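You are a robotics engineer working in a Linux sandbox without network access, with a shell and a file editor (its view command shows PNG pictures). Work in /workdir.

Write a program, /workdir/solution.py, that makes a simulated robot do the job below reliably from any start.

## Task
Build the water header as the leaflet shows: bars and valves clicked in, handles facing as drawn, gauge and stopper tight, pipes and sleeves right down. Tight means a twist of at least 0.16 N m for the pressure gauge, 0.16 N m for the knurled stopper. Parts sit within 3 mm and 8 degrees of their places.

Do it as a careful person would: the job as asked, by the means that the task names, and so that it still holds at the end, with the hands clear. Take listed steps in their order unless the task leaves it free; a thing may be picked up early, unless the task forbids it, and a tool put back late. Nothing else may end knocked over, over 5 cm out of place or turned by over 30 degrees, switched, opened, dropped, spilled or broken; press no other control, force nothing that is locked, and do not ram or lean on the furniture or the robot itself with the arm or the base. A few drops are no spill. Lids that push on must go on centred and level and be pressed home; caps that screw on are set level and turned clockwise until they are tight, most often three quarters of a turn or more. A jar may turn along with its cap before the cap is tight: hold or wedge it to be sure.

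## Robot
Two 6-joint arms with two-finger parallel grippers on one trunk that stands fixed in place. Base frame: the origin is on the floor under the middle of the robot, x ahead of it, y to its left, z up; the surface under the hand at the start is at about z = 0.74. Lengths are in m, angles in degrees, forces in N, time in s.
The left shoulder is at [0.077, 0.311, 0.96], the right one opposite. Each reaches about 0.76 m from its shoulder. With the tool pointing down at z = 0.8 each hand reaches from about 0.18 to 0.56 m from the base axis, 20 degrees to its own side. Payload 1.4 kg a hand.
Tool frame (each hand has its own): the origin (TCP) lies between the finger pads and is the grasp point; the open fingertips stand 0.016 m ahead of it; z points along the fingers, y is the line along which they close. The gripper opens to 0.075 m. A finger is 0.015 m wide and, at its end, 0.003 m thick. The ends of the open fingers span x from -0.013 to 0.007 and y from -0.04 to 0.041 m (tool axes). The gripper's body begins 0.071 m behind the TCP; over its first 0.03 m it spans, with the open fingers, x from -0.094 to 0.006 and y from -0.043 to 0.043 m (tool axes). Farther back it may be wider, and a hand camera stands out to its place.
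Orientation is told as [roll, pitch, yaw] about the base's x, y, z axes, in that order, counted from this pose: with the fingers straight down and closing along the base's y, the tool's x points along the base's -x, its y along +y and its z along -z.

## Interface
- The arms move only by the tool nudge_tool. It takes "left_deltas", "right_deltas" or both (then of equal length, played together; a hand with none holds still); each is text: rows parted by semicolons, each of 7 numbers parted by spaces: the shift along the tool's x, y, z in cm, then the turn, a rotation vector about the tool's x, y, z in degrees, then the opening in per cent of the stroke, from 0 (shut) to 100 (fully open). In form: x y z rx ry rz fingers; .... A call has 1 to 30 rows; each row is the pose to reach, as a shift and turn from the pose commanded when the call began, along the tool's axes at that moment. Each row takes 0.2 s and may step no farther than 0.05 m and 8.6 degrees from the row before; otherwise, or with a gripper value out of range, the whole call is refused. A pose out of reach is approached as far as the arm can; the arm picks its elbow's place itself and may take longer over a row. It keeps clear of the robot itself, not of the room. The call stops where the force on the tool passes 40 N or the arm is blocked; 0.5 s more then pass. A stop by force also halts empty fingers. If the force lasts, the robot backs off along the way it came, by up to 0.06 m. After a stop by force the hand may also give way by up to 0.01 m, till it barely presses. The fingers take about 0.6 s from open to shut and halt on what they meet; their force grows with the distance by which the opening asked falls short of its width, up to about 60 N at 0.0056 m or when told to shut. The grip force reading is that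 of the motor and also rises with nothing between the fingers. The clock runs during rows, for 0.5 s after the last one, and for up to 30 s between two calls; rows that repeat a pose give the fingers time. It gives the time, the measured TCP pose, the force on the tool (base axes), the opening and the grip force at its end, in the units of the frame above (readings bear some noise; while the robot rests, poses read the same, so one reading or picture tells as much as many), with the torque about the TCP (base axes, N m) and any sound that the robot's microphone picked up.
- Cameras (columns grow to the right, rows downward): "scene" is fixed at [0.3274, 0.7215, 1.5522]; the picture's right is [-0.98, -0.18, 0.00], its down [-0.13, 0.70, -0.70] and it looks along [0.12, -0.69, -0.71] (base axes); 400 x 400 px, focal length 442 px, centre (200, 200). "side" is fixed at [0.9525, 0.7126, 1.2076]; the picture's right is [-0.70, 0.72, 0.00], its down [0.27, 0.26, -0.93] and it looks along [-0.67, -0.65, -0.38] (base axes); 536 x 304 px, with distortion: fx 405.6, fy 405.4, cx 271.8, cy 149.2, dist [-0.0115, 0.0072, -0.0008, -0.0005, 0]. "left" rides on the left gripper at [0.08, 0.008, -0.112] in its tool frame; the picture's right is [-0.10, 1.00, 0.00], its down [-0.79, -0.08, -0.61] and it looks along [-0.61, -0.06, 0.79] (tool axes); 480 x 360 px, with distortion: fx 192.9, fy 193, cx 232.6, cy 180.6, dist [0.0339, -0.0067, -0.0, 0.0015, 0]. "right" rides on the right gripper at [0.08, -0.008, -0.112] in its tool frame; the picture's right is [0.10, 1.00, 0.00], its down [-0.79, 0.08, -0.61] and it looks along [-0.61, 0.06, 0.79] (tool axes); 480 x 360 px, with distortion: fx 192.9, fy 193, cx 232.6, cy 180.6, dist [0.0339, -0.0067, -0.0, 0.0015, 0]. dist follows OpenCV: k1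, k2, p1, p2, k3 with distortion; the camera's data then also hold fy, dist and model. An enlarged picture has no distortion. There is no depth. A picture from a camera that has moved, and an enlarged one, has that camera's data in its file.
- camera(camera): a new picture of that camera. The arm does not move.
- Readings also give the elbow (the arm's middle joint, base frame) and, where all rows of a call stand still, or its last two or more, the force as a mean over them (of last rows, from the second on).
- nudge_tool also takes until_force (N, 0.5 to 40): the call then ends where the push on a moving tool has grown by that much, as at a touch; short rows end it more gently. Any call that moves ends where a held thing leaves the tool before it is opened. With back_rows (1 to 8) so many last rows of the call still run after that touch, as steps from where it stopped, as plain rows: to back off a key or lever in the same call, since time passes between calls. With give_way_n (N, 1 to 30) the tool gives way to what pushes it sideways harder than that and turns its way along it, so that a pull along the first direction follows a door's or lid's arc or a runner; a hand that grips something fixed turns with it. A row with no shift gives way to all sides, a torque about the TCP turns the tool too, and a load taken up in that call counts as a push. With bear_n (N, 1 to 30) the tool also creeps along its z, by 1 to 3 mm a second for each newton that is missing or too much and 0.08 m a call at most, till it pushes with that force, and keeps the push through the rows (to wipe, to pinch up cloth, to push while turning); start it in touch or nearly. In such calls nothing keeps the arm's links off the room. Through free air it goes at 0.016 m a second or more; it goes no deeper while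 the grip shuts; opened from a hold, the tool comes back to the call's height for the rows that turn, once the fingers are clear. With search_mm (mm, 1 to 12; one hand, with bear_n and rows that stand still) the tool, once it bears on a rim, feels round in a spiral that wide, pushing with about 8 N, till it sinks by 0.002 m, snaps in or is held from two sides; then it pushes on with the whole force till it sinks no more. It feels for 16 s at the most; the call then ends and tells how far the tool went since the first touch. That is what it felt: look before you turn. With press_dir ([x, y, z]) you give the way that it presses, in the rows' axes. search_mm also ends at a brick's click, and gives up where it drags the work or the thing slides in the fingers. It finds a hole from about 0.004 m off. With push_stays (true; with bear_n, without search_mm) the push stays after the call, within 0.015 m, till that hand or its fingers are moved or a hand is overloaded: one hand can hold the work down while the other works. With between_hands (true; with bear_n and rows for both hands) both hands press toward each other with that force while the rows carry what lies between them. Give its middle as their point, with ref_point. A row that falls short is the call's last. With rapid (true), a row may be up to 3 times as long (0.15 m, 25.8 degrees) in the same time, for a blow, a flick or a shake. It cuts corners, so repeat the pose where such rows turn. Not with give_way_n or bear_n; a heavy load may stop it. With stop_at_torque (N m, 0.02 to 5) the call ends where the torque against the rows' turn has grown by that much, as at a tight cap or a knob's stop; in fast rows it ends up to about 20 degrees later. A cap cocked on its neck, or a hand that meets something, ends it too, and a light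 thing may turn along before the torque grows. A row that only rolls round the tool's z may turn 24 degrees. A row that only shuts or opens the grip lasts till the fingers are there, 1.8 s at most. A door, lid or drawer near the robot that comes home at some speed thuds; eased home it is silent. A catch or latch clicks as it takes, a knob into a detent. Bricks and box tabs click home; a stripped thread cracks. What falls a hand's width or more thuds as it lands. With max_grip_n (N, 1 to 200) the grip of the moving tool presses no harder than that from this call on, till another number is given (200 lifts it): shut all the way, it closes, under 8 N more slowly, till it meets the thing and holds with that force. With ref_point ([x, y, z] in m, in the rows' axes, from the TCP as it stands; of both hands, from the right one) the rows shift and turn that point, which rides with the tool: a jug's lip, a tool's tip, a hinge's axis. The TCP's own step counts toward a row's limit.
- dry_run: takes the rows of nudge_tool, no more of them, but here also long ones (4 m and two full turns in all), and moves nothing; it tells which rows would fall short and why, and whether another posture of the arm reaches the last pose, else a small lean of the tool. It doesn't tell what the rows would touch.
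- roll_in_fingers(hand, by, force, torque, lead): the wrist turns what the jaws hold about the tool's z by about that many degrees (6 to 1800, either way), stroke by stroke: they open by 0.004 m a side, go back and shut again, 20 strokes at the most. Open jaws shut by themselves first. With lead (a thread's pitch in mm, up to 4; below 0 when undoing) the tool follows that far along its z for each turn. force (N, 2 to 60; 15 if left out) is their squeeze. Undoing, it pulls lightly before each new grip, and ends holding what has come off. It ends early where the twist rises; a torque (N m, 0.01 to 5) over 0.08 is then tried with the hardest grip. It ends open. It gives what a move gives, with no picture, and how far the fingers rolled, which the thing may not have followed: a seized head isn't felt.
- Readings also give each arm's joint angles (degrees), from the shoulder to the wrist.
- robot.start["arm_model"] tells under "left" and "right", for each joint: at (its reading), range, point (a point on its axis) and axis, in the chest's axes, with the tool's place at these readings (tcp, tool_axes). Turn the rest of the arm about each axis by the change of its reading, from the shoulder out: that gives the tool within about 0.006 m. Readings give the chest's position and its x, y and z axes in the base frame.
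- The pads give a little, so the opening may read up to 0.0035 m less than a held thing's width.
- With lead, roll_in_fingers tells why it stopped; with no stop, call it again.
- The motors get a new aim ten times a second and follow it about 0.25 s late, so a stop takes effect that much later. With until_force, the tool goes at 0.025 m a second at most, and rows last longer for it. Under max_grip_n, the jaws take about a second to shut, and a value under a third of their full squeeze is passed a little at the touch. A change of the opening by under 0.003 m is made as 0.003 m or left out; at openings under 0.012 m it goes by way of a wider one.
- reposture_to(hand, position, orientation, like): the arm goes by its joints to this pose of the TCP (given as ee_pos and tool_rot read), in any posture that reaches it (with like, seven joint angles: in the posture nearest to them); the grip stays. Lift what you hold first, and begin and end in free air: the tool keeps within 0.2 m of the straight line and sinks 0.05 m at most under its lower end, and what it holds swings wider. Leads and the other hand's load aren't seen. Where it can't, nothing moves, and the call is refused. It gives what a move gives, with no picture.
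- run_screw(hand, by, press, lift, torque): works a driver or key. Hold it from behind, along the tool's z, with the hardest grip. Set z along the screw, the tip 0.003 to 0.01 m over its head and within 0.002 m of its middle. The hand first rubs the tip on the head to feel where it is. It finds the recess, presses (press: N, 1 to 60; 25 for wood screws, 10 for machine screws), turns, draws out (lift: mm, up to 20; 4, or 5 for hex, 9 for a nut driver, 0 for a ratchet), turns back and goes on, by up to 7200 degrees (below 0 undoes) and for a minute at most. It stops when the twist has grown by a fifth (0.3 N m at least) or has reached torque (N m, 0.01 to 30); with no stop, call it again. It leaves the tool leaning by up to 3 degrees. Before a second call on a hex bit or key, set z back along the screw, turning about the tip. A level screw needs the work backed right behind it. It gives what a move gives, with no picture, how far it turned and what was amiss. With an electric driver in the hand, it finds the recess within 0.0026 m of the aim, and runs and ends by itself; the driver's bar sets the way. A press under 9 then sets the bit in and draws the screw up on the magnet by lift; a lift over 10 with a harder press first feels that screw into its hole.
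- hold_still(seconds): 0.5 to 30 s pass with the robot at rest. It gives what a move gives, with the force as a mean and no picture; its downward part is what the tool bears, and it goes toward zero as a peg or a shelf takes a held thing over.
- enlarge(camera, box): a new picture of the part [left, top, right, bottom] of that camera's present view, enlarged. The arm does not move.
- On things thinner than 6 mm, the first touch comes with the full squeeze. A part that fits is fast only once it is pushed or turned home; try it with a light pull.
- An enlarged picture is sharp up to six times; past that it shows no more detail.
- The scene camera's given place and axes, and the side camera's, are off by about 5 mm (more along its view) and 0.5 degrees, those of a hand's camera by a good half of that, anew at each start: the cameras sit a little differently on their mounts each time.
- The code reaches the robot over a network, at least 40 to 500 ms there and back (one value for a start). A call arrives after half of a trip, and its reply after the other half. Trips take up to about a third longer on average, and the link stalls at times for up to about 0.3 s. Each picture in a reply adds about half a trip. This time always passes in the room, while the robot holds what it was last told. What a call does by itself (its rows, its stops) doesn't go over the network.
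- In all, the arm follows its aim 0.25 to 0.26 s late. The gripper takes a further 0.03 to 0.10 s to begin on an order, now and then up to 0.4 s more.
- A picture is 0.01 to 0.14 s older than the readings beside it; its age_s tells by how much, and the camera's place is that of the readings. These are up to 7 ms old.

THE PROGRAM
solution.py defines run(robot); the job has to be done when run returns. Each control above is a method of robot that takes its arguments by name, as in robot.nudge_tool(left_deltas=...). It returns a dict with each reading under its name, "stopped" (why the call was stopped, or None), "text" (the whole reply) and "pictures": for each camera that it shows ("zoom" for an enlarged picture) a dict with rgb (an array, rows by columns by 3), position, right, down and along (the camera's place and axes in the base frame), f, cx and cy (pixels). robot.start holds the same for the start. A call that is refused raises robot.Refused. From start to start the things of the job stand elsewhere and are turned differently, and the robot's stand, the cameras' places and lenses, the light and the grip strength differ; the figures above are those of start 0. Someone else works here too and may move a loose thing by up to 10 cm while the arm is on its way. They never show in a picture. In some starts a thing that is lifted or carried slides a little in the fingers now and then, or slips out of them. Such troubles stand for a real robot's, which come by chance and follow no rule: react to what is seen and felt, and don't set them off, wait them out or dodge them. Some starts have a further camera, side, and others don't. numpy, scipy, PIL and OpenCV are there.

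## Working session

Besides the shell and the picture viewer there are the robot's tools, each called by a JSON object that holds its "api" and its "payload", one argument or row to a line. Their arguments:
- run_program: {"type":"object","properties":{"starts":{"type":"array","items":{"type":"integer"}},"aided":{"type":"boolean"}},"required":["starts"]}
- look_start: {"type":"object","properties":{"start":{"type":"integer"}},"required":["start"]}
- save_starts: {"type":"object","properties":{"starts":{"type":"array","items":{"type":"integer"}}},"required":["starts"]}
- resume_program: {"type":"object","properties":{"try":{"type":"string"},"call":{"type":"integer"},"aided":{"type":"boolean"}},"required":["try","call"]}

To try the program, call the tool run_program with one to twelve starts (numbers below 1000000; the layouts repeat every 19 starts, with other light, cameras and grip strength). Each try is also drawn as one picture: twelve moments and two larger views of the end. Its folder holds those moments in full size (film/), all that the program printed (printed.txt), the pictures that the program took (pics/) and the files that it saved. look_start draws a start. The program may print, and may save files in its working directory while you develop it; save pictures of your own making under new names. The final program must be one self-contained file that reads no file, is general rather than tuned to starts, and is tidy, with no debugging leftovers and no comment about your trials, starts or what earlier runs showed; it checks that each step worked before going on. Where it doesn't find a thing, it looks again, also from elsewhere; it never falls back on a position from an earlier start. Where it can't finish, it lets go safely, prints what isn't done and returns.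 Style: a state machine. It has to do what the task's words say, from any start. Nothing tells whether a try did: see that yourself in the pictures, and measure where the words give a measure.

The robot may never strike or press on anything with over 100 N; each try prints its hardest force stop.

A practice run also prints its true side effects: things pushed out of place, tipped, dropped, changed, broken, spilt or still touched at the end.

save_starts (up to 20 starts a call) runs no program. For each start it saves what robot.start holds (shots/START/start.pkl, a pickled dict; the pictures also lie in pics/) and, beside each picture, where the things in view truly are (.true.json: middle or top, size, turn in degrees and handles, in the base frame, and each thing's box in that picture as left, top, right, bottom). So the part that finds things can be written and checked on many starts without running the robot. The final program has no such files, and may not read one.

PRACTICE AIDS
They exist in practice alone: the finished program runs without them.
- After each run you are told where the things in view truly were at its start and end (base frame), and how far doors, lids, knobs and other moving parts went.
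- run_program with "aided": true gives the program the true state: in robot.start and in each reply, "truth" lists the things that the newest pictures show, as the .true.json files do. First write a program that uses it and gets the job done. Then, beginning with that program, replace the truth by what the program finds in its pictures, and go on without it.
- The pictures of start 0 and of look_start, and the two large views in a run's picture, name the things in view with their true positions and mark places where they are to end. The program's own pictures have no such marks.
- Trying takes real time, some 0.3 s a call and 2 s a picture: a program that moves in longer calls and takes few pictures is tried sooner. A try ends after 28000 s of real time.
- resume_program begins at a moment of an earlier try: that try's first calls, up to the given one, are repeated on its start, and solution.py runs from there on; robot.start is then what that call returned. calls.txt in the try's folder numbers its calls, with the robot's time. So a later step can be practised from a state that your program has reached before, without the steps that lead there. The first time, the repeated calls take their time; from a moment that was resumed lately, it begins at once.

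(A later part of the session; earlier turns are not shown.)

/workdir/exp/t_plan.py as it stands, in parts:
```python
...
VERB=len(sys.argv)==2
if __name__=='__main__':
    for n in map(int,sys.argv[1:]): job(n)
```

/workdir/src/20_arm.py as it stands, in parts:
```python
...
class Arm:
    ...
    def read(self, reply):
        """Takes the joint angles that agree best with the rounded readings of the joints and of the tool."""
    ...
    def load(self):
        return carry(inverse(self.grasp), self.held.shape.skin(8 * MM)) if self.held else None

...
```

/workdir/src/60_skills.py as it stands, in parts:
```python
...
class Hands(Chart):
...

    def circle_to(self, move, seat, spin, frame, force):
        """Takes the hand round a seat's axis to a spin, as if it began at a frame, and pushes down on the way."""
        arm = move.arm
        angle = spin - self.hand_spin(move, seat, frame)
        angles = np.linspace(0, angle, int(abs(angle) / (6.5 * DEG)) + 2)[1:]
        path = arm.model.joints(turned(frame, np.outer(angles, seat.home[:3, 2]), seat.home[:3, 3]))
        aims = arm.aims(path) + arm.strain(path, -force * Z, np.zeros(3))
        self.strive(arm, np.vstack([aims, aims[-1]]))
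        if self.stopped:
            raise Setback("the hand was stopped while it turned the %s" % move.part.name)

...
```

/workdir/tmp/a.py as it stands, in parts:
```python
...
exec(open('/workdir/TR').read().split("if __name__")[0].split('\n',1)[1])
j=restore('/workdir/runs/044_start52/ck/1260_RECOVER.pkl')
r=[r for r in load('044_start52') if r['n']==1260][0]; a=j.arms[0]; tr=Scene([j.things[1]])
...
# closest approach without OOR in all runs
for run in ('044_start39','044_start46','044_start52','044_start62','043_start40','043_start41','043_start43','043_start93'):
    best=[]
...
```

```bash
cd /workdir && V=1 ./S 045_start49 500 1040 | cut -c1-2600; grep "PICK" runs/045_start49/log.txt | sed -n '9,13p' | cut -c1-200; python - <<'EOF'
exec(open('TR').read().replace("__name__=='__main__'","False"))
for r in load('045_start49'):
    if 845<r['n']<900 and r['hand']=='right': print(r['n'],r['who'][:5],s(r['q1']),'|',s(r['aims'][-1]-r['q1']))
EOF
```

```text
== 045_start49 C@500 EX T s.84/114 (-.1 -.2 d10.1 r-.6 -.2 .0) T
502 1093s gauge(516 -224 767 t0) r c0.3 w47 16/10>61/10: t.83 t.77 t.78 E@517 t.74 L(-6.52 -.91) L(2.58 -2.42) L(.37 .02) L(-.09 .06) L(.06 .31) L(.20 -.00) L(.26 -.13) L(.14 .13) L(-.01 .13) v (.3 -.3 d1.8) ^ L(-.28 .38) L(.05 -.13) L(-.05 -.04) L(.00 -.01) L(-.00 -.16) L(.13 .09) L(-.19 .20) v (.7 .2 d.0) ^ L(.55 .55) L(-.08 .12) L(.32 -.02) L(.04 -.01) L(-.13 -.05) L(.15 .27) L(.10 -.35) v (-.1 -.1 d-.2) (-.2 -.5 d-.0) L(-.05 -3.37) L(-.02 .09) v (.2 .6 d-1.3) ^ L(.29 .31) v v (1.3 .9 d-.6) ^ L(2.11 1.94) L(.05 -.15) v v (1.6 1.0 d-.7) (1.0 1.5 d-1.1) (-1.0 -3.4 d-1.4) ^ L(.82 .30) L(-.56 .65) L(.14 -.04) v v (.7 -.1 d4.7) |F@727 0:.07 8:.11 8:.10 8:.11 8:.14 8:.27 10:.33 11:.37 C@792 EX T s.88/354 (-.2 .2 d10.7 r1.2 .7 -.0) T
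794 1496s red valve(408 -292 778 t0) r c5.7 w24 -5/50>14/50: t.69 t.61 t.57 E@808 t.53 SLID[ 3.7 -0.1 3.2] mm [ 0.7 -1.3 -0. ] deg L(-5.70 2.28) L(-2.33 -2.31) L(.07 .00) v (-.5 -.2 d-.5) P10 (0 -.1 d7.8) |F@827 P10 (-.1 -.1 d7.8) SNAP P18 (.5 -.1 d11.9) C@836 EX T s.56/360 (-.1 .0 d12.0 r.5 .6 -.3) T
838 1559s red valve(392 -340 778 t0) r c2.5 w24 -4/45>14/45: t.69 t.65 t.59 E@853 t.48 SLID[ -0.6 -0.8 -11.3] mm [-11.7 -4.5 -13.2] deg (-23.1 -36.5 d12.6) L(7.37 11.02) L(6.07 2.45) v FORCE {870  stopped in row 2 (right hand): the force on the tool passed its limit at 40 N (the readings are from after th} ^ (-6.7 -3.9 d-1.8) L(11.58 7.13) v ^ ^ (9.0 8.0 d-1.7) L(20.20 15.07) v ^ L(11.04 6.17) FORCE {895  stopped in row 5 (right hand): the force on the tool passed its limit at 40 N (the readings are from after th} L(1.08 8.57) v ^ (-5.9 -4.1 d-1.4) FORCE {906  stopped in row 6 (right hand): the force on the tool passed its limit at 40 N (the readings are from after th} L(10.38 11.17) v FORCE {912  stopped in row 2 (right hand): the force on the tool passed its limit at 40 N (the readings are from after th} ^ L(-2.91 1.46) ^ L(-1.97 -1.04) v L(-.19 .24) v (4.2 .6 d-1.5) ^ ^ ^ L(-2.73 -.29) L(-2.11 -3.47) ^ ^ (-1.4 -.4 d-1.5) ^ ^ L(1.92 .80) v (-.7 0 d-.9) ^ ^ L(-3.67 -3.51) v ^ L(-.58 -.71) v (-.7 -.4 d-.7) SNAP P18 L(4.40 8.42) (-4.3 0 d2.1) ^ ^ ^ ^ SLID[-2.6 -0.9 -6.9] mm [-11. 3.3 -12.9] deg (-.7 .5 d11.8) ^ ^ ^ ^ (.1 .7 d11.3) ^ ^ ^ ^ (.0 .7 d11.3) ^ ^ ^ ^ (.1 .6 d11.3) ^ ^ ^ ^ (.1 .6 d11.4) ^ ^ ^ ^ (.5 .4 d11.4) ^ ^ ^ ^ (.3 .5 d11.3) v (.4 .7 d11.5) |F@1028 P10 (.2 .3 d11.9) C@1034 EX T s.59/352 (.2 .2 d12.5 r-2.0 -.4 1.2) T
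1036 1812s blue valve(456 -150 778 t0) l c0.7 w24 -34/35>-16/35:
[371 805s r804] PICK stopper(304 -156 754 t0) left cost 0.7 w29 at [ 301.5 -151.4  767.4] az -60 tilt 30 -> at [547.3  24.1 841.3] az -17 tilt 29 seat risk 0.1
[502 1093s r1052] PICK gauge(516 -224 767 t0) right cost 0.3 w47 at [ 512.7 -224.6  781.5] az 16 tilt 10 -> at [457.6  -3.5 828.9] az 61 tilt 10 seat risk 0.0
[794 1496s r1470] PICK red valve(408 -292 778 t0) right cost 5.7 w24 at [ 408.6 -293.8  784.9] az -5 tilt 50 -> at [549.4 136.6 850.7] az 14 tilt 50 seat risk 0.9
[838 1559s r1538] PICK red valve(392 -340 778 t0) right cost 2.5 w24 at [ 392.2 -341.4  785.6] az -4 tilt 45 -> at [548.7  87.  851.2] az 14 tilt 45 seat risk 0.5
[1036 1812s r1873] PICK blue valve(456 -150 778 t0) left cost 0.7 w24 at [ 457.5 -149.2  786.2] az -34 tilt 35 -> at [458.3 165.5 831.9] az -16 tilt 35 seat risk 0.3
846 tap -8.9 13.2 155.3 -38.8 -5.1 -2.6 |    .  0.7 -0.2 -0.1  0.1    .
847 tap -8.9 14.8 155.3 -38.9 -5.1 -2.4 |    . -1.0 -0.2    .  0.2  0.1
848 tap -8.9 13.2 155.3 -38.9 -5.1 -2.3 |  0.1  0.7 -0.2    .  0.2  0.2
849 tap -9.0 14.8 155.3 -38.9 -5.1 -2.4 |  0.1 -1.0 -0.2  0.1  0.2  0.2
852 follo -8.9  2.0 153.2 -24.9 -5.0 -2.2 |    . -1.3 -1.5  0.9  0.1  0.1
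854 follo 44.7 70.3 26.0 53.1 30.6 41.8 |  0.3  4.4 -27.4  4.4 -0.9  0.7
861 follo 44.7 72.9 25.0 63.9 30.2 42.1 |  0.1 -1.8 -26.4  3.4  0.3 -0.1
862 follo 44.7 67.5 23.4 44.1 27.7 42.7 |  0.4 -1.7 -0.7 -2.2 -0.3  0.8
865 follo 44.3 62.0 24.0 46.7 26.6 42.2 | -0.4  0.1 -0.9 -0.8 -0.7 -0.7
868 swing 44.5 69.3 25.9 45.0 26.5 42.4 | -0.2  1.6 -2.2  0.9  0.3    .
869 tap 44.6 68.7 27.6 45.0 26.8 42.3 |  0.1  0.3 -1.9  0.6  0.2  0.2
870 tap 44.6 69.0 27.5 47.1 27.1 42.9 |    . -0.3 -0.5 -1.6  0.1 -0.1
872 tap 44.7 68.5 28.4 46.9 27.2 42.9 |    . -0.8 -1.5 -0.4  0.1  0.1
875 follo 44.6 71.3 25.0 56.6 27.1 42.9 |  0.1  0.7 -26.6  2.2  0.3  0.1
876 follo 44.8 63.0 25.0 42.4 28.1 41.8 |  0.4 -0.1 -2.6 -1.2  0.9 -0.8
879 swing 44.7 69.1 27.8 39.7 27.9 41.9 |  0.1  2.5 -3.7  2.3  0.4    .
880 tap 44.8 70.3 27.2 41.1 28.2 42.0 |  0.1 -1.3 -0.2 -0.4  0.5    .
881 tap 44.9 69.2 29.3 40.4 28.3 41.9 |    . -0.3 -2.6  0.5  0.1  0.2
882 tap 44.8 68.0 31.5 39.9 28.3 41.9 |  0.1 -0.2 -3.0  0.5  0.2  0.1
885 follo 44.7 69.5 25.7 48.4 28.1 41.9 |  0.1  3.2 -27.4  3.0  0.4  0.1
886 follo 45.2 62.8 24.0 40.2 29.7 42.5 |  0.5 -1.4 -1.4 -0.6  1.2  0.8
889 swing 45.0 71.3 26.5 38.2 29.5 42.6 |  0.2  1.3 -3.3  2.1  0.4    .
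890 tap 45.0 71.4 24.1 39.7 29.5 42.6 |    . -1.1  1.6 -1.3  0.2  0.1
891 tap 45.1 71.1 24.1 41.0 29.5 42.6 |  0.1  0.2 -0.5 -0.2  0.3  0.1
892 tap 45.1 71.0 25.1 42.8 29.5 42.6 |  0.1  0.4 -1.5 -0.7  0.3  0.1
895 follo 45.2 72.5 25.0 44.8 29.7 42.7 | -0.1  1.2 -26.5  7.7 -0.1    .
897 follo 44.9 63.9 23.7 45.9 27.8 42.4 | -0.2 -0.7 -0.9 -1.7 -0.5 -0.4
```

```bash
cd /workdir && show(){ awk -F'[][ ]' -v a=$2 -v b=$3 '$2>=a && $2<=b' runs/$1/log.txt | grep -v "CHOOSE\|RECOVER\|lane" | cut -c1-${4:-190}; }; show 045_start44 86 112; show 045_start44 151 151 | cut -c1-160; echo; show 045_start58 108 139;  show 045_start58 180 180; echo; show 045_start53 86 112; show 045_start53 198 214
```

```text
[86 152s r178]   track blue valve sup 0.74 seen 165 [0.2 0.3 0. ] mm [ 0.2 -0.1 -0.6] deg
[86 152s r182] PICK hot bar(434 300 770 t92) left cost 14.2 w28 at [445.2 270.1 779.5] az -7 tilt 2 -> at [315.8  -9.1 763.3] az 60 tilt 0 bench risk 1.0
[91 167s r193]   track hot bar sup 0.76 seen 501 [-0.  -0.1  0. ] mm [ 0.   0.4 -0. ] deg
[93 170s r195]   track hot bar sup 0.78 seen 467 [-0.   0.  -0.1] mm [-0.2 -0.1  0.1] deg
[93 170s r195]   close_in True [ 0.2 -0.4 -0.2] mm [-0.1  0.2 -0.1] deg
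[93 170s r195]   approach off [ 0.2 -0.4 -0.2] mm [-0.1  0.2 -0.1] deg part moved [-0.2  0.5 -0.4] mm [0.3 1.7 0.7] deg
[95 172s r198]   clasp width 28.0 want 28.0
[97 175s r202]   track hot bar sup 0.77 seen 422 in hand [ 0.3  0.  -0.2] mm [0.3 0.1 0.2] deg
[97 175s r202] SET_DOWN
[100 179s r207]   track hot bar sup 0.81 seen 419 in hand [ 0.5  0.4 -0.8] mm [-0.7  0.5  0. ] deg
[107 186s r214]   track hot bar sup 0.76 seen 497 [0.  0.  0.1] mm [ 0.1  0.  -0.1] deg
[107 186s r216] PICK hot bar(286 1 754 t90) right cost 8.4 w24 at [276.2 -22.2 760.1] az 60 tilt 40 -> at [300.1  11.4 789. ] az 150 tilt 30 bench risk 1.3
[112 198s r226]   track hot bar sup 0.24 seen 868 [0. 0. 0.] mm [0. 0. 0.] deg
[112 198s r226] *** SETBACK the hot bar doesn't show where it should
[112 198s r226] SURVEY
[151 265s r295]   parts cold bar(336 206 767 t82)45 hot bar(242 47 754 t90)50 red pipe(518 286 796 t0)70 red pipe(510 335 796 t0)63 blue pipe(500 384 796 t0)54 
[151 265s r298] PICK hot bar(242 47 754 t90) left cost 14.7 w28 at [272.5  37.2 763.4] az 38 tilt 0 -> at [315.8   9.1 763.3] az 120 tilt 0 bench risk 0.7

[108 200s r220]   track hot bar sup 0.78 seen 707 [ 0.2 -0.8 -0.2] mm [ 0.3  0.1 -0.1] deg
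[108 200s r222] PICK hot bar(284 76 754 t91) right cost 8.7 w24 at [287.3  50.  757.8] az 90 tilt 51 -> at [ 264.  -153.6  786.1] az 150 tilt 40 bench risk 2.2
[114 220s r235]   track hot bar sup 0.66 seen 894 [-0.1 -0.3 -0.2] mm [ 0.2 -0.1  0. ] deg
[116 222s r237]   track hot bar sup 0.74 seen 913 [ 0.1  0.1 -0.2] mm [-0.6 -0.1 -0.1] deg
[119 227s r240]   close_in True [ 0.8 -0.4  0.1] mm [ 0.3  0.3 -0.9] deg
[119 227s r240]   approach off [ 0.8 -0.4  0.1] mm [ 0.3  0.3 -0.9] deg part moved [-0.3  0.3  0.6] mm [-0.5 -0.1 -0.1] deg
[121 229s r241]   clasp width 23.9 want 24.1
[123 231s r244]   track hot bar sup 0.77 seen 951 in hand [-0.3  0.4 -0.2] mm [-0.4  0.1 -0.8] deg
[123 231s r244] SET_DOWN
[127 242s r256]   track hot bar sup 0.83 seen 953 in hand [-0.4  0.3 -0.4] mm [-0.2 -0.1 -0.9] deg
[134 249s r263]   track hot bar sup 0.71 seen 860 [0.1 0.1 0.1] mm [-0.   0.1  0.2] deg
[134 249s r263] PICK hot bar(261 -149 761 t1) left cost 1.7 w24 at [ 257.8 -147.8  786. ] az -60 tilt 19 -> at [547.4  46.2 828.4] az -30 tilt 20 seat risk 0.5
[139 263s r273]   track hot bar sup 0.16 seen 944 [0. 0. 0.] mm [0. 0. 0.] deg
[139 263s r273] *** SETBACK the hot bar doesn't show where it should
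[139 263s r273] SURVEY
[180 338s r353]   parts cold bar(351 252 755 t91)53 hot bar(300 -66 761 t0)54 red pipe(574 299 796 t0)68 red pipe(574 249 796 t0)63 blue pipe(575 398 796 t0)59 blue pipe(575 449 796 t0)57 bl
[180 338s r354] PICK hot bar(300 -66 761 t0) left cost 1.6 w24 at [296.3 -64.5 786.1] az -59 tilt 20 -> at [547.4  46.2 828.4] az -30 tilt 20 seat risk 0.4

[86 152s r182]   track blue valve sup 0.75 seen 185 [-0.  0. -0.] mm [-0.1  0.   0.3] deg
[86 152s r188] PICK hot bar(515 241 770 t90) left cost 21.4 w24 at [529.4 193.8 778. ] az 5 tilt 10 -> at [256.6 -48.8 762.9] az -60 tilt 10 bench risk 3.7
[92 174s r203]   track hot bar sup 0.71 seen 700 [0.1 0.1 0.2] mm [-0.1  0.1 -0. ] deg
[94 177s r205]   track hot bar sup 0.71 seen 642 [-0.   0.1  0.1] mm [-0.  -0.3 -0. ] deg
[96 179s r206]   close_in True [-0.1  0.3 -0.6] mm [0.2 0.5 0.7] deg
[96 179s r206]   approach off [-0.1  0.3 -0.6] mm [0.2 0.5 0.7] deg part moved [-0.  -0.3 -0.6] mm [-0.7  0.6  0.1] deg
[98 181s r209]   clasp width 24.1 want 24.1
[100 183s r213]   track hot bar sup 0.74 seen 620 in hand [-0.9  0.5  0.4] mm [ 0.2 -0.8  0.5] deg
[100 183s r213] SET_DOWN
[103 191s r227]   SLID hot bar [-6.5  0.6 19.5] mm [  2.9 -19.9   2.4] deg
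[103 191s r227]   track hot bar sup 0.71 seen 669 in hand [-8.9 -1.4 28.6] mm [ 14.6 -34.8   2.3] deg
[104 195s r233]    call nudge_tool left {} F [0.4, -1.5, 3.1] w 0.0233 | stopped in row 13 (left hand): the force on the tool passed its limit at 40 N (the readings are from after the stop);
[106 198s r237]    call nudge_tool left {} F [-0.5, 0.7, 4.3] w 0.0233 | stopped in row 9 (left hand): the force on the tool passed its limit at 40 N (the readings are from after the stop); 
[112 203s r243]   track hot bar sup 0.54 seen 703 [-0.4  0.7  0.1] mm [1.1 0.6 0.1] deg
[112 203s r245] PICK hot bar(308 -40 754 t92) right cost 10.6 w24 at [320.2 -55.1 762.4] az 121 tilt 22 -> at [257.2 168.9 784.8] az 150 tilt 50 bench risk 1.7
[198 327s r368]   examine True hot bar sup 0.63 seen 1609 xy 0.2 0.1 depth 18.7 rot -0.1 0.6 -0.4 filled True over [0. 0.]
[198 327s r372] PICK cold bar(346 341 764 t100) left cost 6.9 w24 at [337.3 303.4 767.1] az 39 tilt 51 -> at [239.5 228.6 788.9] az 127 tilt 31 bench risk 1.3
[204 348s r388]   track cold bar sup 0.52 seen 1194 [-0.2  0.  -0.2] mm [-0.3  0.3 -0.1] deg
[206 351s r390]   track cold bar sup 0.48 seen 1060 [ 0.3  0.1 -0.1] mm [0.  0.4 0.4] deg
[206 351s r390]   close_in True [ 1.1 -0.9  0.4] mm [ 0.2 -0.3 -0. ] deg
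[206 351s r390]   approach off [ 1.1 -0.9  0.4] mm [ 0.2 -0.3 -0. ] deg part moved [ 1.5 -0.2 -0.7] mm [ 0.3 -0.9  0.2] deg
[208 353s r393]   clasp width 23.3 want 24.1
[210 355s r396]   track cold bar sup 0.50 seen 1095 in hand [ 0.6  0.1 -0.4] mm [ 0.2  0.1 -0.4] deg
[210 355s r396] SET_DOWN
[211 361s r405]    call nudge_tool left {} F [-0.8, 0.5, -0.3] w 0.0 | stopped in row 6 (left hand): the held thing left the tool; the commanded pose is now the measured one
[214 369s r411] *** SETBACK the cold bar has slipped from the hand
[214 369s r411] SURVEY
```

```bash
cd /workdir && ls runs/045_start49/fit | grep "^114[5-7]\|^125[45]" ; ls runs/045_start53/fit | grep "^010[0-9]\|^06[789]" | tr '\n' ' '; awk -F'[][ ]' '$2>=644 && $2<=814' runs/045_start53/log.txt | grep -v "CHOOSE\|RECOVER\|parts" | cut -c1-190; ./M 3 1 runs/045_start49/fit/1147_0.jpg runs/045_start53/fit/0103_0.jpg runs/045_start53/fit/0677_0.jpg
```

```text
1146_0.jpg
1147_0.jpg
1254_0.jpg
1255_0.jpg
0100_0.jpg 0102_0.jpg 0103_0.jpg 0672_0.jpg 0673_0.jpg 0675_0.jpg 0681_0.jpg 0683_0.jpg 0689_0.jpg 0692_0.jpg [644 1069s r1086] PICK red valve(479 -455 757 t89) right cost 21.1 w11 at [ 491.3 -470.1  763.2] az -90 tilt 25 -> at [279.2 205.9 763.4] az 60 tilt 20 bench risk 5.2
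[644 1069s r1086]   lane [-0.  9. 39.] open 35
[648 1084s r1095]   track red valve sup 0.71 seen 242 [-0.4 -0.1 -0.1] mm [-0.2  0.3  0.2] deg
[651 1087s r1098]   track red valve sup 0.73 seen 215 [ 0.2 -0.   0.1] mm [ 0.3 -0.1 -0.1] deg
[654 1091s r1100]   close_in True [0.9 0.8 0. ] mm [ 0.8 -0.6 -0.3] deg
[654 1091s r1100]   approach off [0.9 0.8 0. ] mm [ 0.8 -0.6 -0.3] deg part moved [-2.   1.3  0.4] mm [0.8 1.4 0. ] deg
[656 1093s r1101]   clasp width 10.5 want 11.2
[658 1095s r1104]   track red valve sup 0.68 seen 233 in hand [ 0.9 -0.3  0.5] mm [ 1.2 -1.  -0.9] deg
[658 1095s r1104] SET_DOWN
[661 1102s r1111]   track red valve sup 0.68 seen 223 in hand [ 0.9 -0.3  0.4] mm [ 1.1 -1.  -0.8] deg
[663 1105s r1114]   lane [ 5.  9. 34.] open 35
[668 1109s r1118]   track red valve sup 0.42 seen 253 [ 0.  -0.1  0. ] mm [-1.  -0.6  0.3] deg
[668 1109s r1124] PICK red valve(255 194 757 t91) left cost 8.5 w24 at [263.5 204.  760.2] az -128 tilt 36 -> at [338.5   7.3 786.7] az -60 tilt 55 bench risk 2.5
[669 1123s r1134]   lane [ 0.  0. 45.] open 52
[673 1127s r1137]   track red valve sup 0.41 seen 259 [-0.5  0.   0.1] mm [ 2.3  4.4 -0.8] deg
[675 1131s r1140]   track red valve sup 0.39 seen 234 [ 0.1  0.1 -0.6] mm [1.  0.4 0.4] deg
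[679 1135s r1142]   close_in False [2.9 0.5 3.9] mm [-2.7 -0.  -1.1] deg
[681 1136s r1144]   track red valve sup 0.40 seen 246 [-0.1  0.2  0.5] mm [ 1.1  3.  -0.7] deg
[683 1139s r1146]   track red valve sup 0.38 seen 242 [-0.1  0.3 -0.5] mm [2.7 2.1 0.5] deg
[687 1143s r1149]   close_in False [-0.6 -0.5  6.3] mm [-3.1 -2.5 -0.4] deg
[689 1144s r1150]   track red valve sup 0.43 seen 248 [0.1 0.  0.8] mm [ 1.9  4.3 -0.7] deg
[692 1149s r1153]   track red valve sup 0.40 seen 241 [-0.4  0.5 -1.3] mm [ 3.2  2.3 -0.1] deg
[696 1154s r1156]   close_in False [ 0.3 -0.5 17.1] mm [-3.5 -1.   0.4] deg
[697 1155s r1157] *** SETBACK the fingers don't get round the red valve
[697 1155s r1157] SURVEY
[736 1223s r1245] INSPECT red valve(251 198 753 t91) q 0.24
[745 1263s r1284] PICK red valve(251 198 753 t89) left cost 4.1 w11 at [270.9 214.7 761.3] az 165 tilt 0 -> at [356.1 231.7 761.3] az 103 tilt 0 rough risk 2.2
[745 1263s r1284]   lane [ 7.  7. 34.] open 34
[749 1284s r1296]   track red valve sup 0.64 seen 217 [-0.8  0.3 -1. ] mm [ 1.5  0.2 -0.9] deg
[751 1287s r1298]   track red valve sup 0.61 seen 228 [ 0.2 -0.3  0.4] mm [-0.1  0.5 -0.1] deg
[751 1287s r1298]   close_in True [-1.4  0.7  0.4] mm [ 0.1 -0.5  0.3] deg
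[751 1287s r1298]   approach off [-1.4  0.7  0.4] mm [ 0.1 -0.5  0.3] deg part moved [0.  0.5 0.7] mm [-0.9  2.5 -1.1] deg
[753 1289s r1300]   clasp width 10.5 want 11.2
[754 1291s r1302] FETCH
[757 1297s r1308]   lane [ 0.  0. 35.] open 34
[760 1300s r1311] INSPECT red valve(331 240 752 t90) q 0.47
[769 1314s r1329] PICK red valve(330 244 754 t90) left cost 20.4 w11 at [352.9 232.6 761.1] az 78 tilt 2 -> at [304.3 212.9 762.3] az -120 tilt 15 bench risk 2.3
[769 1314s r1330]   lane [ 0.  0. 35.] open 40
[773 1325s r1337]   track red valve sup 0.62 seen 234 [-0.5 -0.1 -0. ] mm [-0.9 -0.4  0.1] deg
[775 1328s r1339]   track red valve sup 0.61 seen 230 [ 0.1  0.  -0. ] mm [-0.  -0.2  0. ] deg
[775 1328s r1339]   close_in True [ 0.4 -0.9  0.2] mm [ 0.   0.3 -0.3] deg
[775 1328s r1339]   approach off [ 0.4 -0.9  0.2] mm [ 0.   0.3 -0.3] deg part moved [-0.4 -0.4  1.7] mm [0.7 1.8 0. ] deg
[777 1330s r1340]   clasp width 10.5 want 11.2
[779 1332s r1343]   track red valve sup 0.66 seen 222 in hand [0.6 0.7 0.3] mm [-0.4 -0.5  0.4] deg
[779 1332s r1343] SET_DOWN
[782 1334s r1346]   track red valve sup 0.69 seen 216 in hand [0.  0.6 1.6] mm [ 0.1 -1.3  0.3] deg
[784 1337s r1350]   lane [ 0.  0. 35.] open 40
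[789 1341s r1353]   track red valve sup 0.65 seen 216 [-0.2  0.2 -0.9] mm [ 1.4 -1.7 -0.1] deg
[789 1341s r1358] PICK red valve(284 229 753 t91) left cost 12.4 w11 at [306.1 208.4 760.8] az 136 tilt 32 -> at [335.2   4.3 803. ] az -30 tilt 60 bench risk 4.6
[789 1341s r1358]   lane [ 0.  0. 35.] open 40
[793 1349s r1363]   track red valve sup 0.58 seen 184 [-0.6 -0.5 -0.4] mm [-0.4  0.3  1. ] deg
[795 1352s r1365]   track red valve sup 0.59 seen 193 [-0.1  0.2 -0. ] mm [-0.2  0.5  0.1] deg
[799 1356s r1368]   close_in True [ 1.3 -1.7  0.5] mm [ 0.   0.3 -0.2] deg
[799 1356s r1368]   approach off [ 1.3 -1.7  0.5] mm [ 0.   0.3 -0.2] deg part moved [-0.4 -0.1  0.1] mm [-2.6  2.5  0.5] deg
[801 1358s r1370]   clasp width 10.5 want 11.2
[803 1360s r1373]   track red valve sup 0.62 seen 182 in hand [-2.   0.3  1.4] mm [-0.3 -0.8 -0.1] deg
[803 1360s r1373] SET_DOWN
[807 1368s r1383]   track red valve sup 0.55 seen 195 in hand [-2.   0.   1.4] mm [-5.5 -0.7 -2.9] deg
[809 1372s r1386]   lane [ 0.  0. 35.] open 40
[814 1375s r1390]   track red valve sup 0.62 seen 223 [0.2 0.2 0.1] mm [-0.   0.   0.2] deg
[814 1375s r1391] PICK red valve(344 2 774 t0) left cost 1.4 w24 at [344.1   1.5 782.3] az -115 tilt 30 -> at [545.   45.  852.2] az 0 tilt 30 seat risk 0.7
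[814 1375s r1391]   lane [ 0.  0. 55.] open 52[ WARN:0@0.016] global loadsave.cpp:275 findDecoder imread_('runs/045_start53/fit/0677_0.jpg'): can't open/read file: check file path/integrity
Traceback (most recent call last):
  File "/workdir/./M", line 7, in <module>
    if im.shape[:2]==(360,480) or 'zoom' in f or 'fit/' in f: im=im[::-1,::-1]
       ^^^^^^^^
AttributeError: 'NoneType' object has no attribute 'shape'
```

```bash
cd /workdir && ./M 4 0.8 runs/045_start49/fit/1147_0.jpg runs/045_start53/fit/0103_0.jpg runs/045_start53/fit/0675_0.jpg runs/045_start53/fit/0692_0.jpg && ./TR 045_start53 674 696 && ./TR 045_start53 101 107
```

```text
674 l follo pk                               |mv -1.97 12.67 -7.18  0.22 -3.15 -2.89 |lag -0.4  1.4 -0.7 -1.5 -0.8 -0.5 left joints allow a turn about the tool's z of: [180.0, -70.
676 l tap   pk    .  5.0 -0.1 -0.3 -2.4  2.3 |mv  0.15  0.59 -0.77  0.91  0.02  0.72 |lag -0.2  0.1  0.7 -1.2    . -0.3 left joints allow a turn about the tool's z of: [170.0, -70.
677 l tap   pk    .  5.1  0.2 -0.6 -2.1  1.4 |mv  0.14  0.14 -0.12  0.27  0.01  0.46 |lag -0.2  0.7  0.3 -0.9  0.1 -0.3 left joints allow a turn about the tool's z of: [170.0, -70.
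678 l tap   pk    .  5.1  0.2 -2.9  2.5  1.5 |mv  0.21  0.13 -0.02  0.07  0.53  0.50 |lag -0.2  0.7  0.2 -1.0 -0.1 -0.2 left joints allow a turn about the tool's z of: [170.0, -70.
679 l tap   pk    .  5.2  0.2 -3.3  2.2  1.3 |mv  0.15  0.21 -0.20  0.22  0.30  0.29 |lag -0.2  0.7  0.4 -1.2  0.1    . left joints allow a turn about the tool's z of: [170.0, -70.
680 l follo pk                               |mv  0.05 -7.82  1.33  7.01  0.02     . |lag -0.1 -1.4  0.4  0.8  0.1    . left joints allow a turn about the tool's z of: [170.0, -70.
682 l follo pk                               |mv -1.50  7.62 -1.73 -5.41 -2.35 -3.96 |lag -0.3  2.2 -0.9 -1.9 -0.9 -0.6 left joints allow a turn about the tool's z of: [180.0, -60.
684 l tap   pk    .  4.9  0.2 -4.4 -2.6 -1.7 |mv  0.10  0.03 -0.21  0.42  0.07  0.07 |lag -0.1  0.5  0.4 -2.1 -0.2 -0.3 left joints allow a turn about the tool's z of: [180.0, -60.
685 l tap   pk    .  5.0  0.4 -4.8 -2.6 -1.9 |mv -0.02 -0.01  0.02 -0.01     . -0.06 |lag    .  0.7  0.4 -1.9 -0.1 -0.1 left joints allow a turn about the tool's z of: [180.0, -60.
686 l tap   pk    .  5.0  0.4 -4.8 -2.7 -2.1 |mv  0.02  0.06 -0.08  0.12 -0.01 -0.01 |lag    .  0.7  0.5 -2.0 -0.1 -0.2 left joints allow a turn about the tool's z of: [180.0, -60.
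687 l tap   pk    .  5.0  0.4 -4.8 -2.6 -2.3 |mv -0.04  0.02 -0.02  0.01  0.03  0.04 |lag    .  0.7  0.4 -1.9 -0.1 -0.2 left joints allow a turn about the tool's z of: [180.0, -60.
688 l follo pk                               |mv  0.02 -8.03  1.38  7.23  0.02  0.04 |lag    . -1.2  0.1  0.8  0.1 -0.1 left joints allow a turn about the tool's z of: [180.0, -60.
690 l follo pk                               |mv -1.76  4.88 -5.96  5.77 -3.21 -4.40 |lag -0.4  1.3 -0.8  0.9 -0.8 -0.4 left joints allow a turn about the tool's z of: [180.0, -60.
691 l follo pk                               |mv  0.04  6.50 -1.83 -3.86 -0.11  0.71 |lag    .  2.8    . -4.4 -0.8  0.5 left joints allow a turn about the tool's z of: [180.0, -60.
693 l tap   pk    .  5.2  0.1 -4.7  0.1 -3.1 |mv  0.05  0.09 -0.40  0.72  0.15 -0.10 |lag -0.1  0.9  0.5 -2.5    . -0.3 left joints allow a turn about the tool's z of: [180.0, -60.
694 l tap   pk    .  5.3  0.4 -4.7  0.1 -2.8 |mv     .  0.03 -0.03  0.09  0.12 -0.18 |lag    .  1.0  0.5 -1.8    . -0.1 left joints allow a turn about the tool's z of: [180.0, -60.
695 l tap   pk  0.5  5.2  0.4 -4.7  1.4 -2.4 |mv -0.04  0.07 -0.07  0.08  0.15 -0.21 |lag  0.1  1.0  0.5 -1.8    .  0.2 left joints allow a turn about the tool's z of: [180.0, -60.
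696 l tap   pk  0.6  5.3  0.4 -4.7  0.1 -2.1 |mv  0.09 -0.01     .  0.01  0.01     . |lag    .  1.1  0.4 -1.8  0.1    . left joints allow a turn about the tool's z of: [180.0, -60.
101 l follo pk                               |mv -48.26 -21.50 37.24 -16.47  3.18 12.11 |lag    .  2.3  1.4 -3.4  0.2    . left joints allow a turn about the tool's z of: [70.0, -120.
104 l follo pk                               |mv -4.14 45.58 -69.87 48.02 -13.23 -7.71 |lag -0.1  7.5 -23.9 16.5  0.1 -1.8 left joints allow a turn about the tool's z of: [90.0, -60.0 stopped in row 13 (left hand): the force on the tool passed 
106 l follo pk                               |mv -0.03  0.57 -1.52 -0.11 -0.07  0.52 |lag  0.6  8.6 -22.6 13.2  2.1 -2.0 left joints allow a turn about the tool's z of: [130.0, -60. stopped in row 9 (left hand): the force on the tool passed i
```

View /workdir/tmp/m.png

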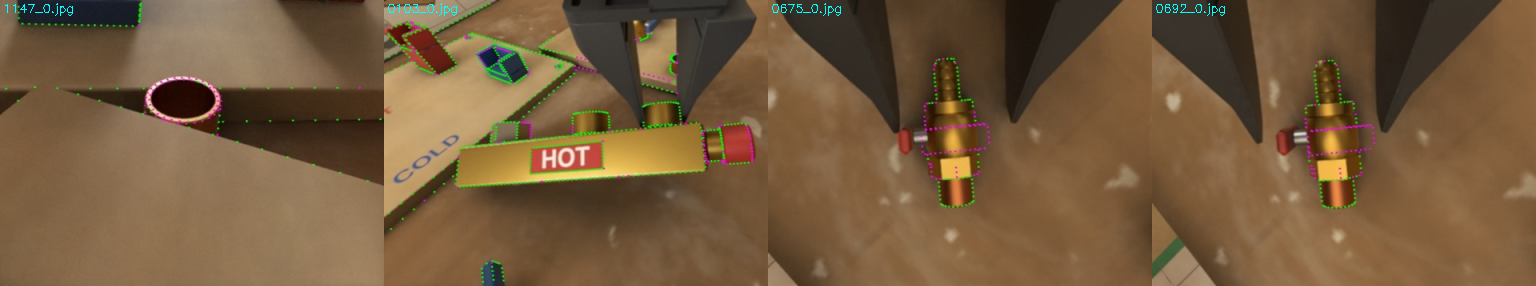

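```bash
cd /workdir && python - <<'EOF'
exec(open('TR').read().replace("__name__=='__main__'","False"))
import collections
S=collections.defaultdict(list)
for run in ['044_start39','044_start46','044_start52','044_start62','045_start44','045_start53','045_start58']:
    for r in load(run):
        lag=r['aims'][-1]-r['q1']; S[r['who']].append(abs(lag).max()/D)
        t=[x[:70] for x in r['text'] if 'time_s' not in x and 'joints allow' not in x and 'heard' not in x]
        if abs(lag).max()>4.6*D and r['who']!='circle_to': print(run[-2:],r['n'],r['who'][:5],s(lag),r['held'],*t)
for k,v in S.items(): print(k,len(v),np.percentile(v,[50,90,99,100]))
EOF
```

```text
39 122 follo  0.1    . -0.1 -5.5 -1.5  0.6 hot bar
39 125 follo -0.4 -0.1    . -5.1 -2.2  0.9 hot bar
39 217 follo -0.3  3.9  1.2 -4.9 -0.5 -0.1 None
39 288 follo  0.1 -3.1 -1.3  5.4  1.5  0.3 cold bar
39 290 follo -0.3 -0.4 -0.3 -5.4 -2.7 -1.1 cold bar
39 293 follo  0.2 -0.6 -0.1 -5.0 -2.5 -0.9 cold bar
39 1334 follo -0.4  1.5 -24.8  2.2 -0.6 -0.6 None
46 140 follo  0.2 -2.2 -1.2  5.1  2.3  0.6 cold bar
46 658 follo -18.0 -5.1  9.2 -2.8 -17.7 -35.4 None stopped in row 12 (right hand): the held thing left the tool; the comm
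52 142 follo -0.1 -2.3 -1.0  4.6  3.1    . cold bar
52 310 follo  0.4  2.6 -25.0  5.7  0.5  0.7 None
52 1260 follo -3.3  3.1 -2.4  2.1 -5.9 -3.8 None left hand out of reach, approached as far as the arm can: row 19 (row 
62 121 follo -0.2 -0.4  0.1 -5.0 -4.6 -1.2 cold bar
62 124 follo  0.5 -0.2    . -5.0 -1.3 -1.3 cold bar
44 265 follo -0.2 -0.2 -0.5 -5.2 -2.4 -1.1 cold bar
44 268 follo  0.4    . -0.5 -5.2 -2.5 -1.7 cold bar
53 104 follo -0.1  6.6 -24.4 16.8 -0.9 -1.7 hot bar stopped in row 13 (left hand): the force on the tool passed its limit 
53 106 follo  0.6  8.6 -22.6 13.2  2.1 -2.0 hot bar stopped in row 9 (left hand): the force on the tool passed its limit a
53 110 follo -0.3  1.3 -22.0  7.5  0.1 -0.6 None
53 211 follo -14.2 47.8 -22.4 46.7 30.7 37.8 cold bar stopped in row 6 (left hand): the held thing left the tool; the comman
53 267 follo -0.1 -2.8 -1.1  5.3  3.0  0.1 cold bar
58 241 follo  0.2 -0.3 -0.4 -4.9 -2.7 -0.2 cold bar
follow 2025 [ 1.5  2.3  4.8 47.8]
tap 1584 [0.5 1.0 2.4 3.1]
relax 444 [0.4 0.8 2.9 4.4]
swing 168 [1.4 2.1 3.8 4.0]
shove 211 [0.8 1.4 2.0 2.7]
circle_to 553 [2.1 3.2 4.3 5.4]
```

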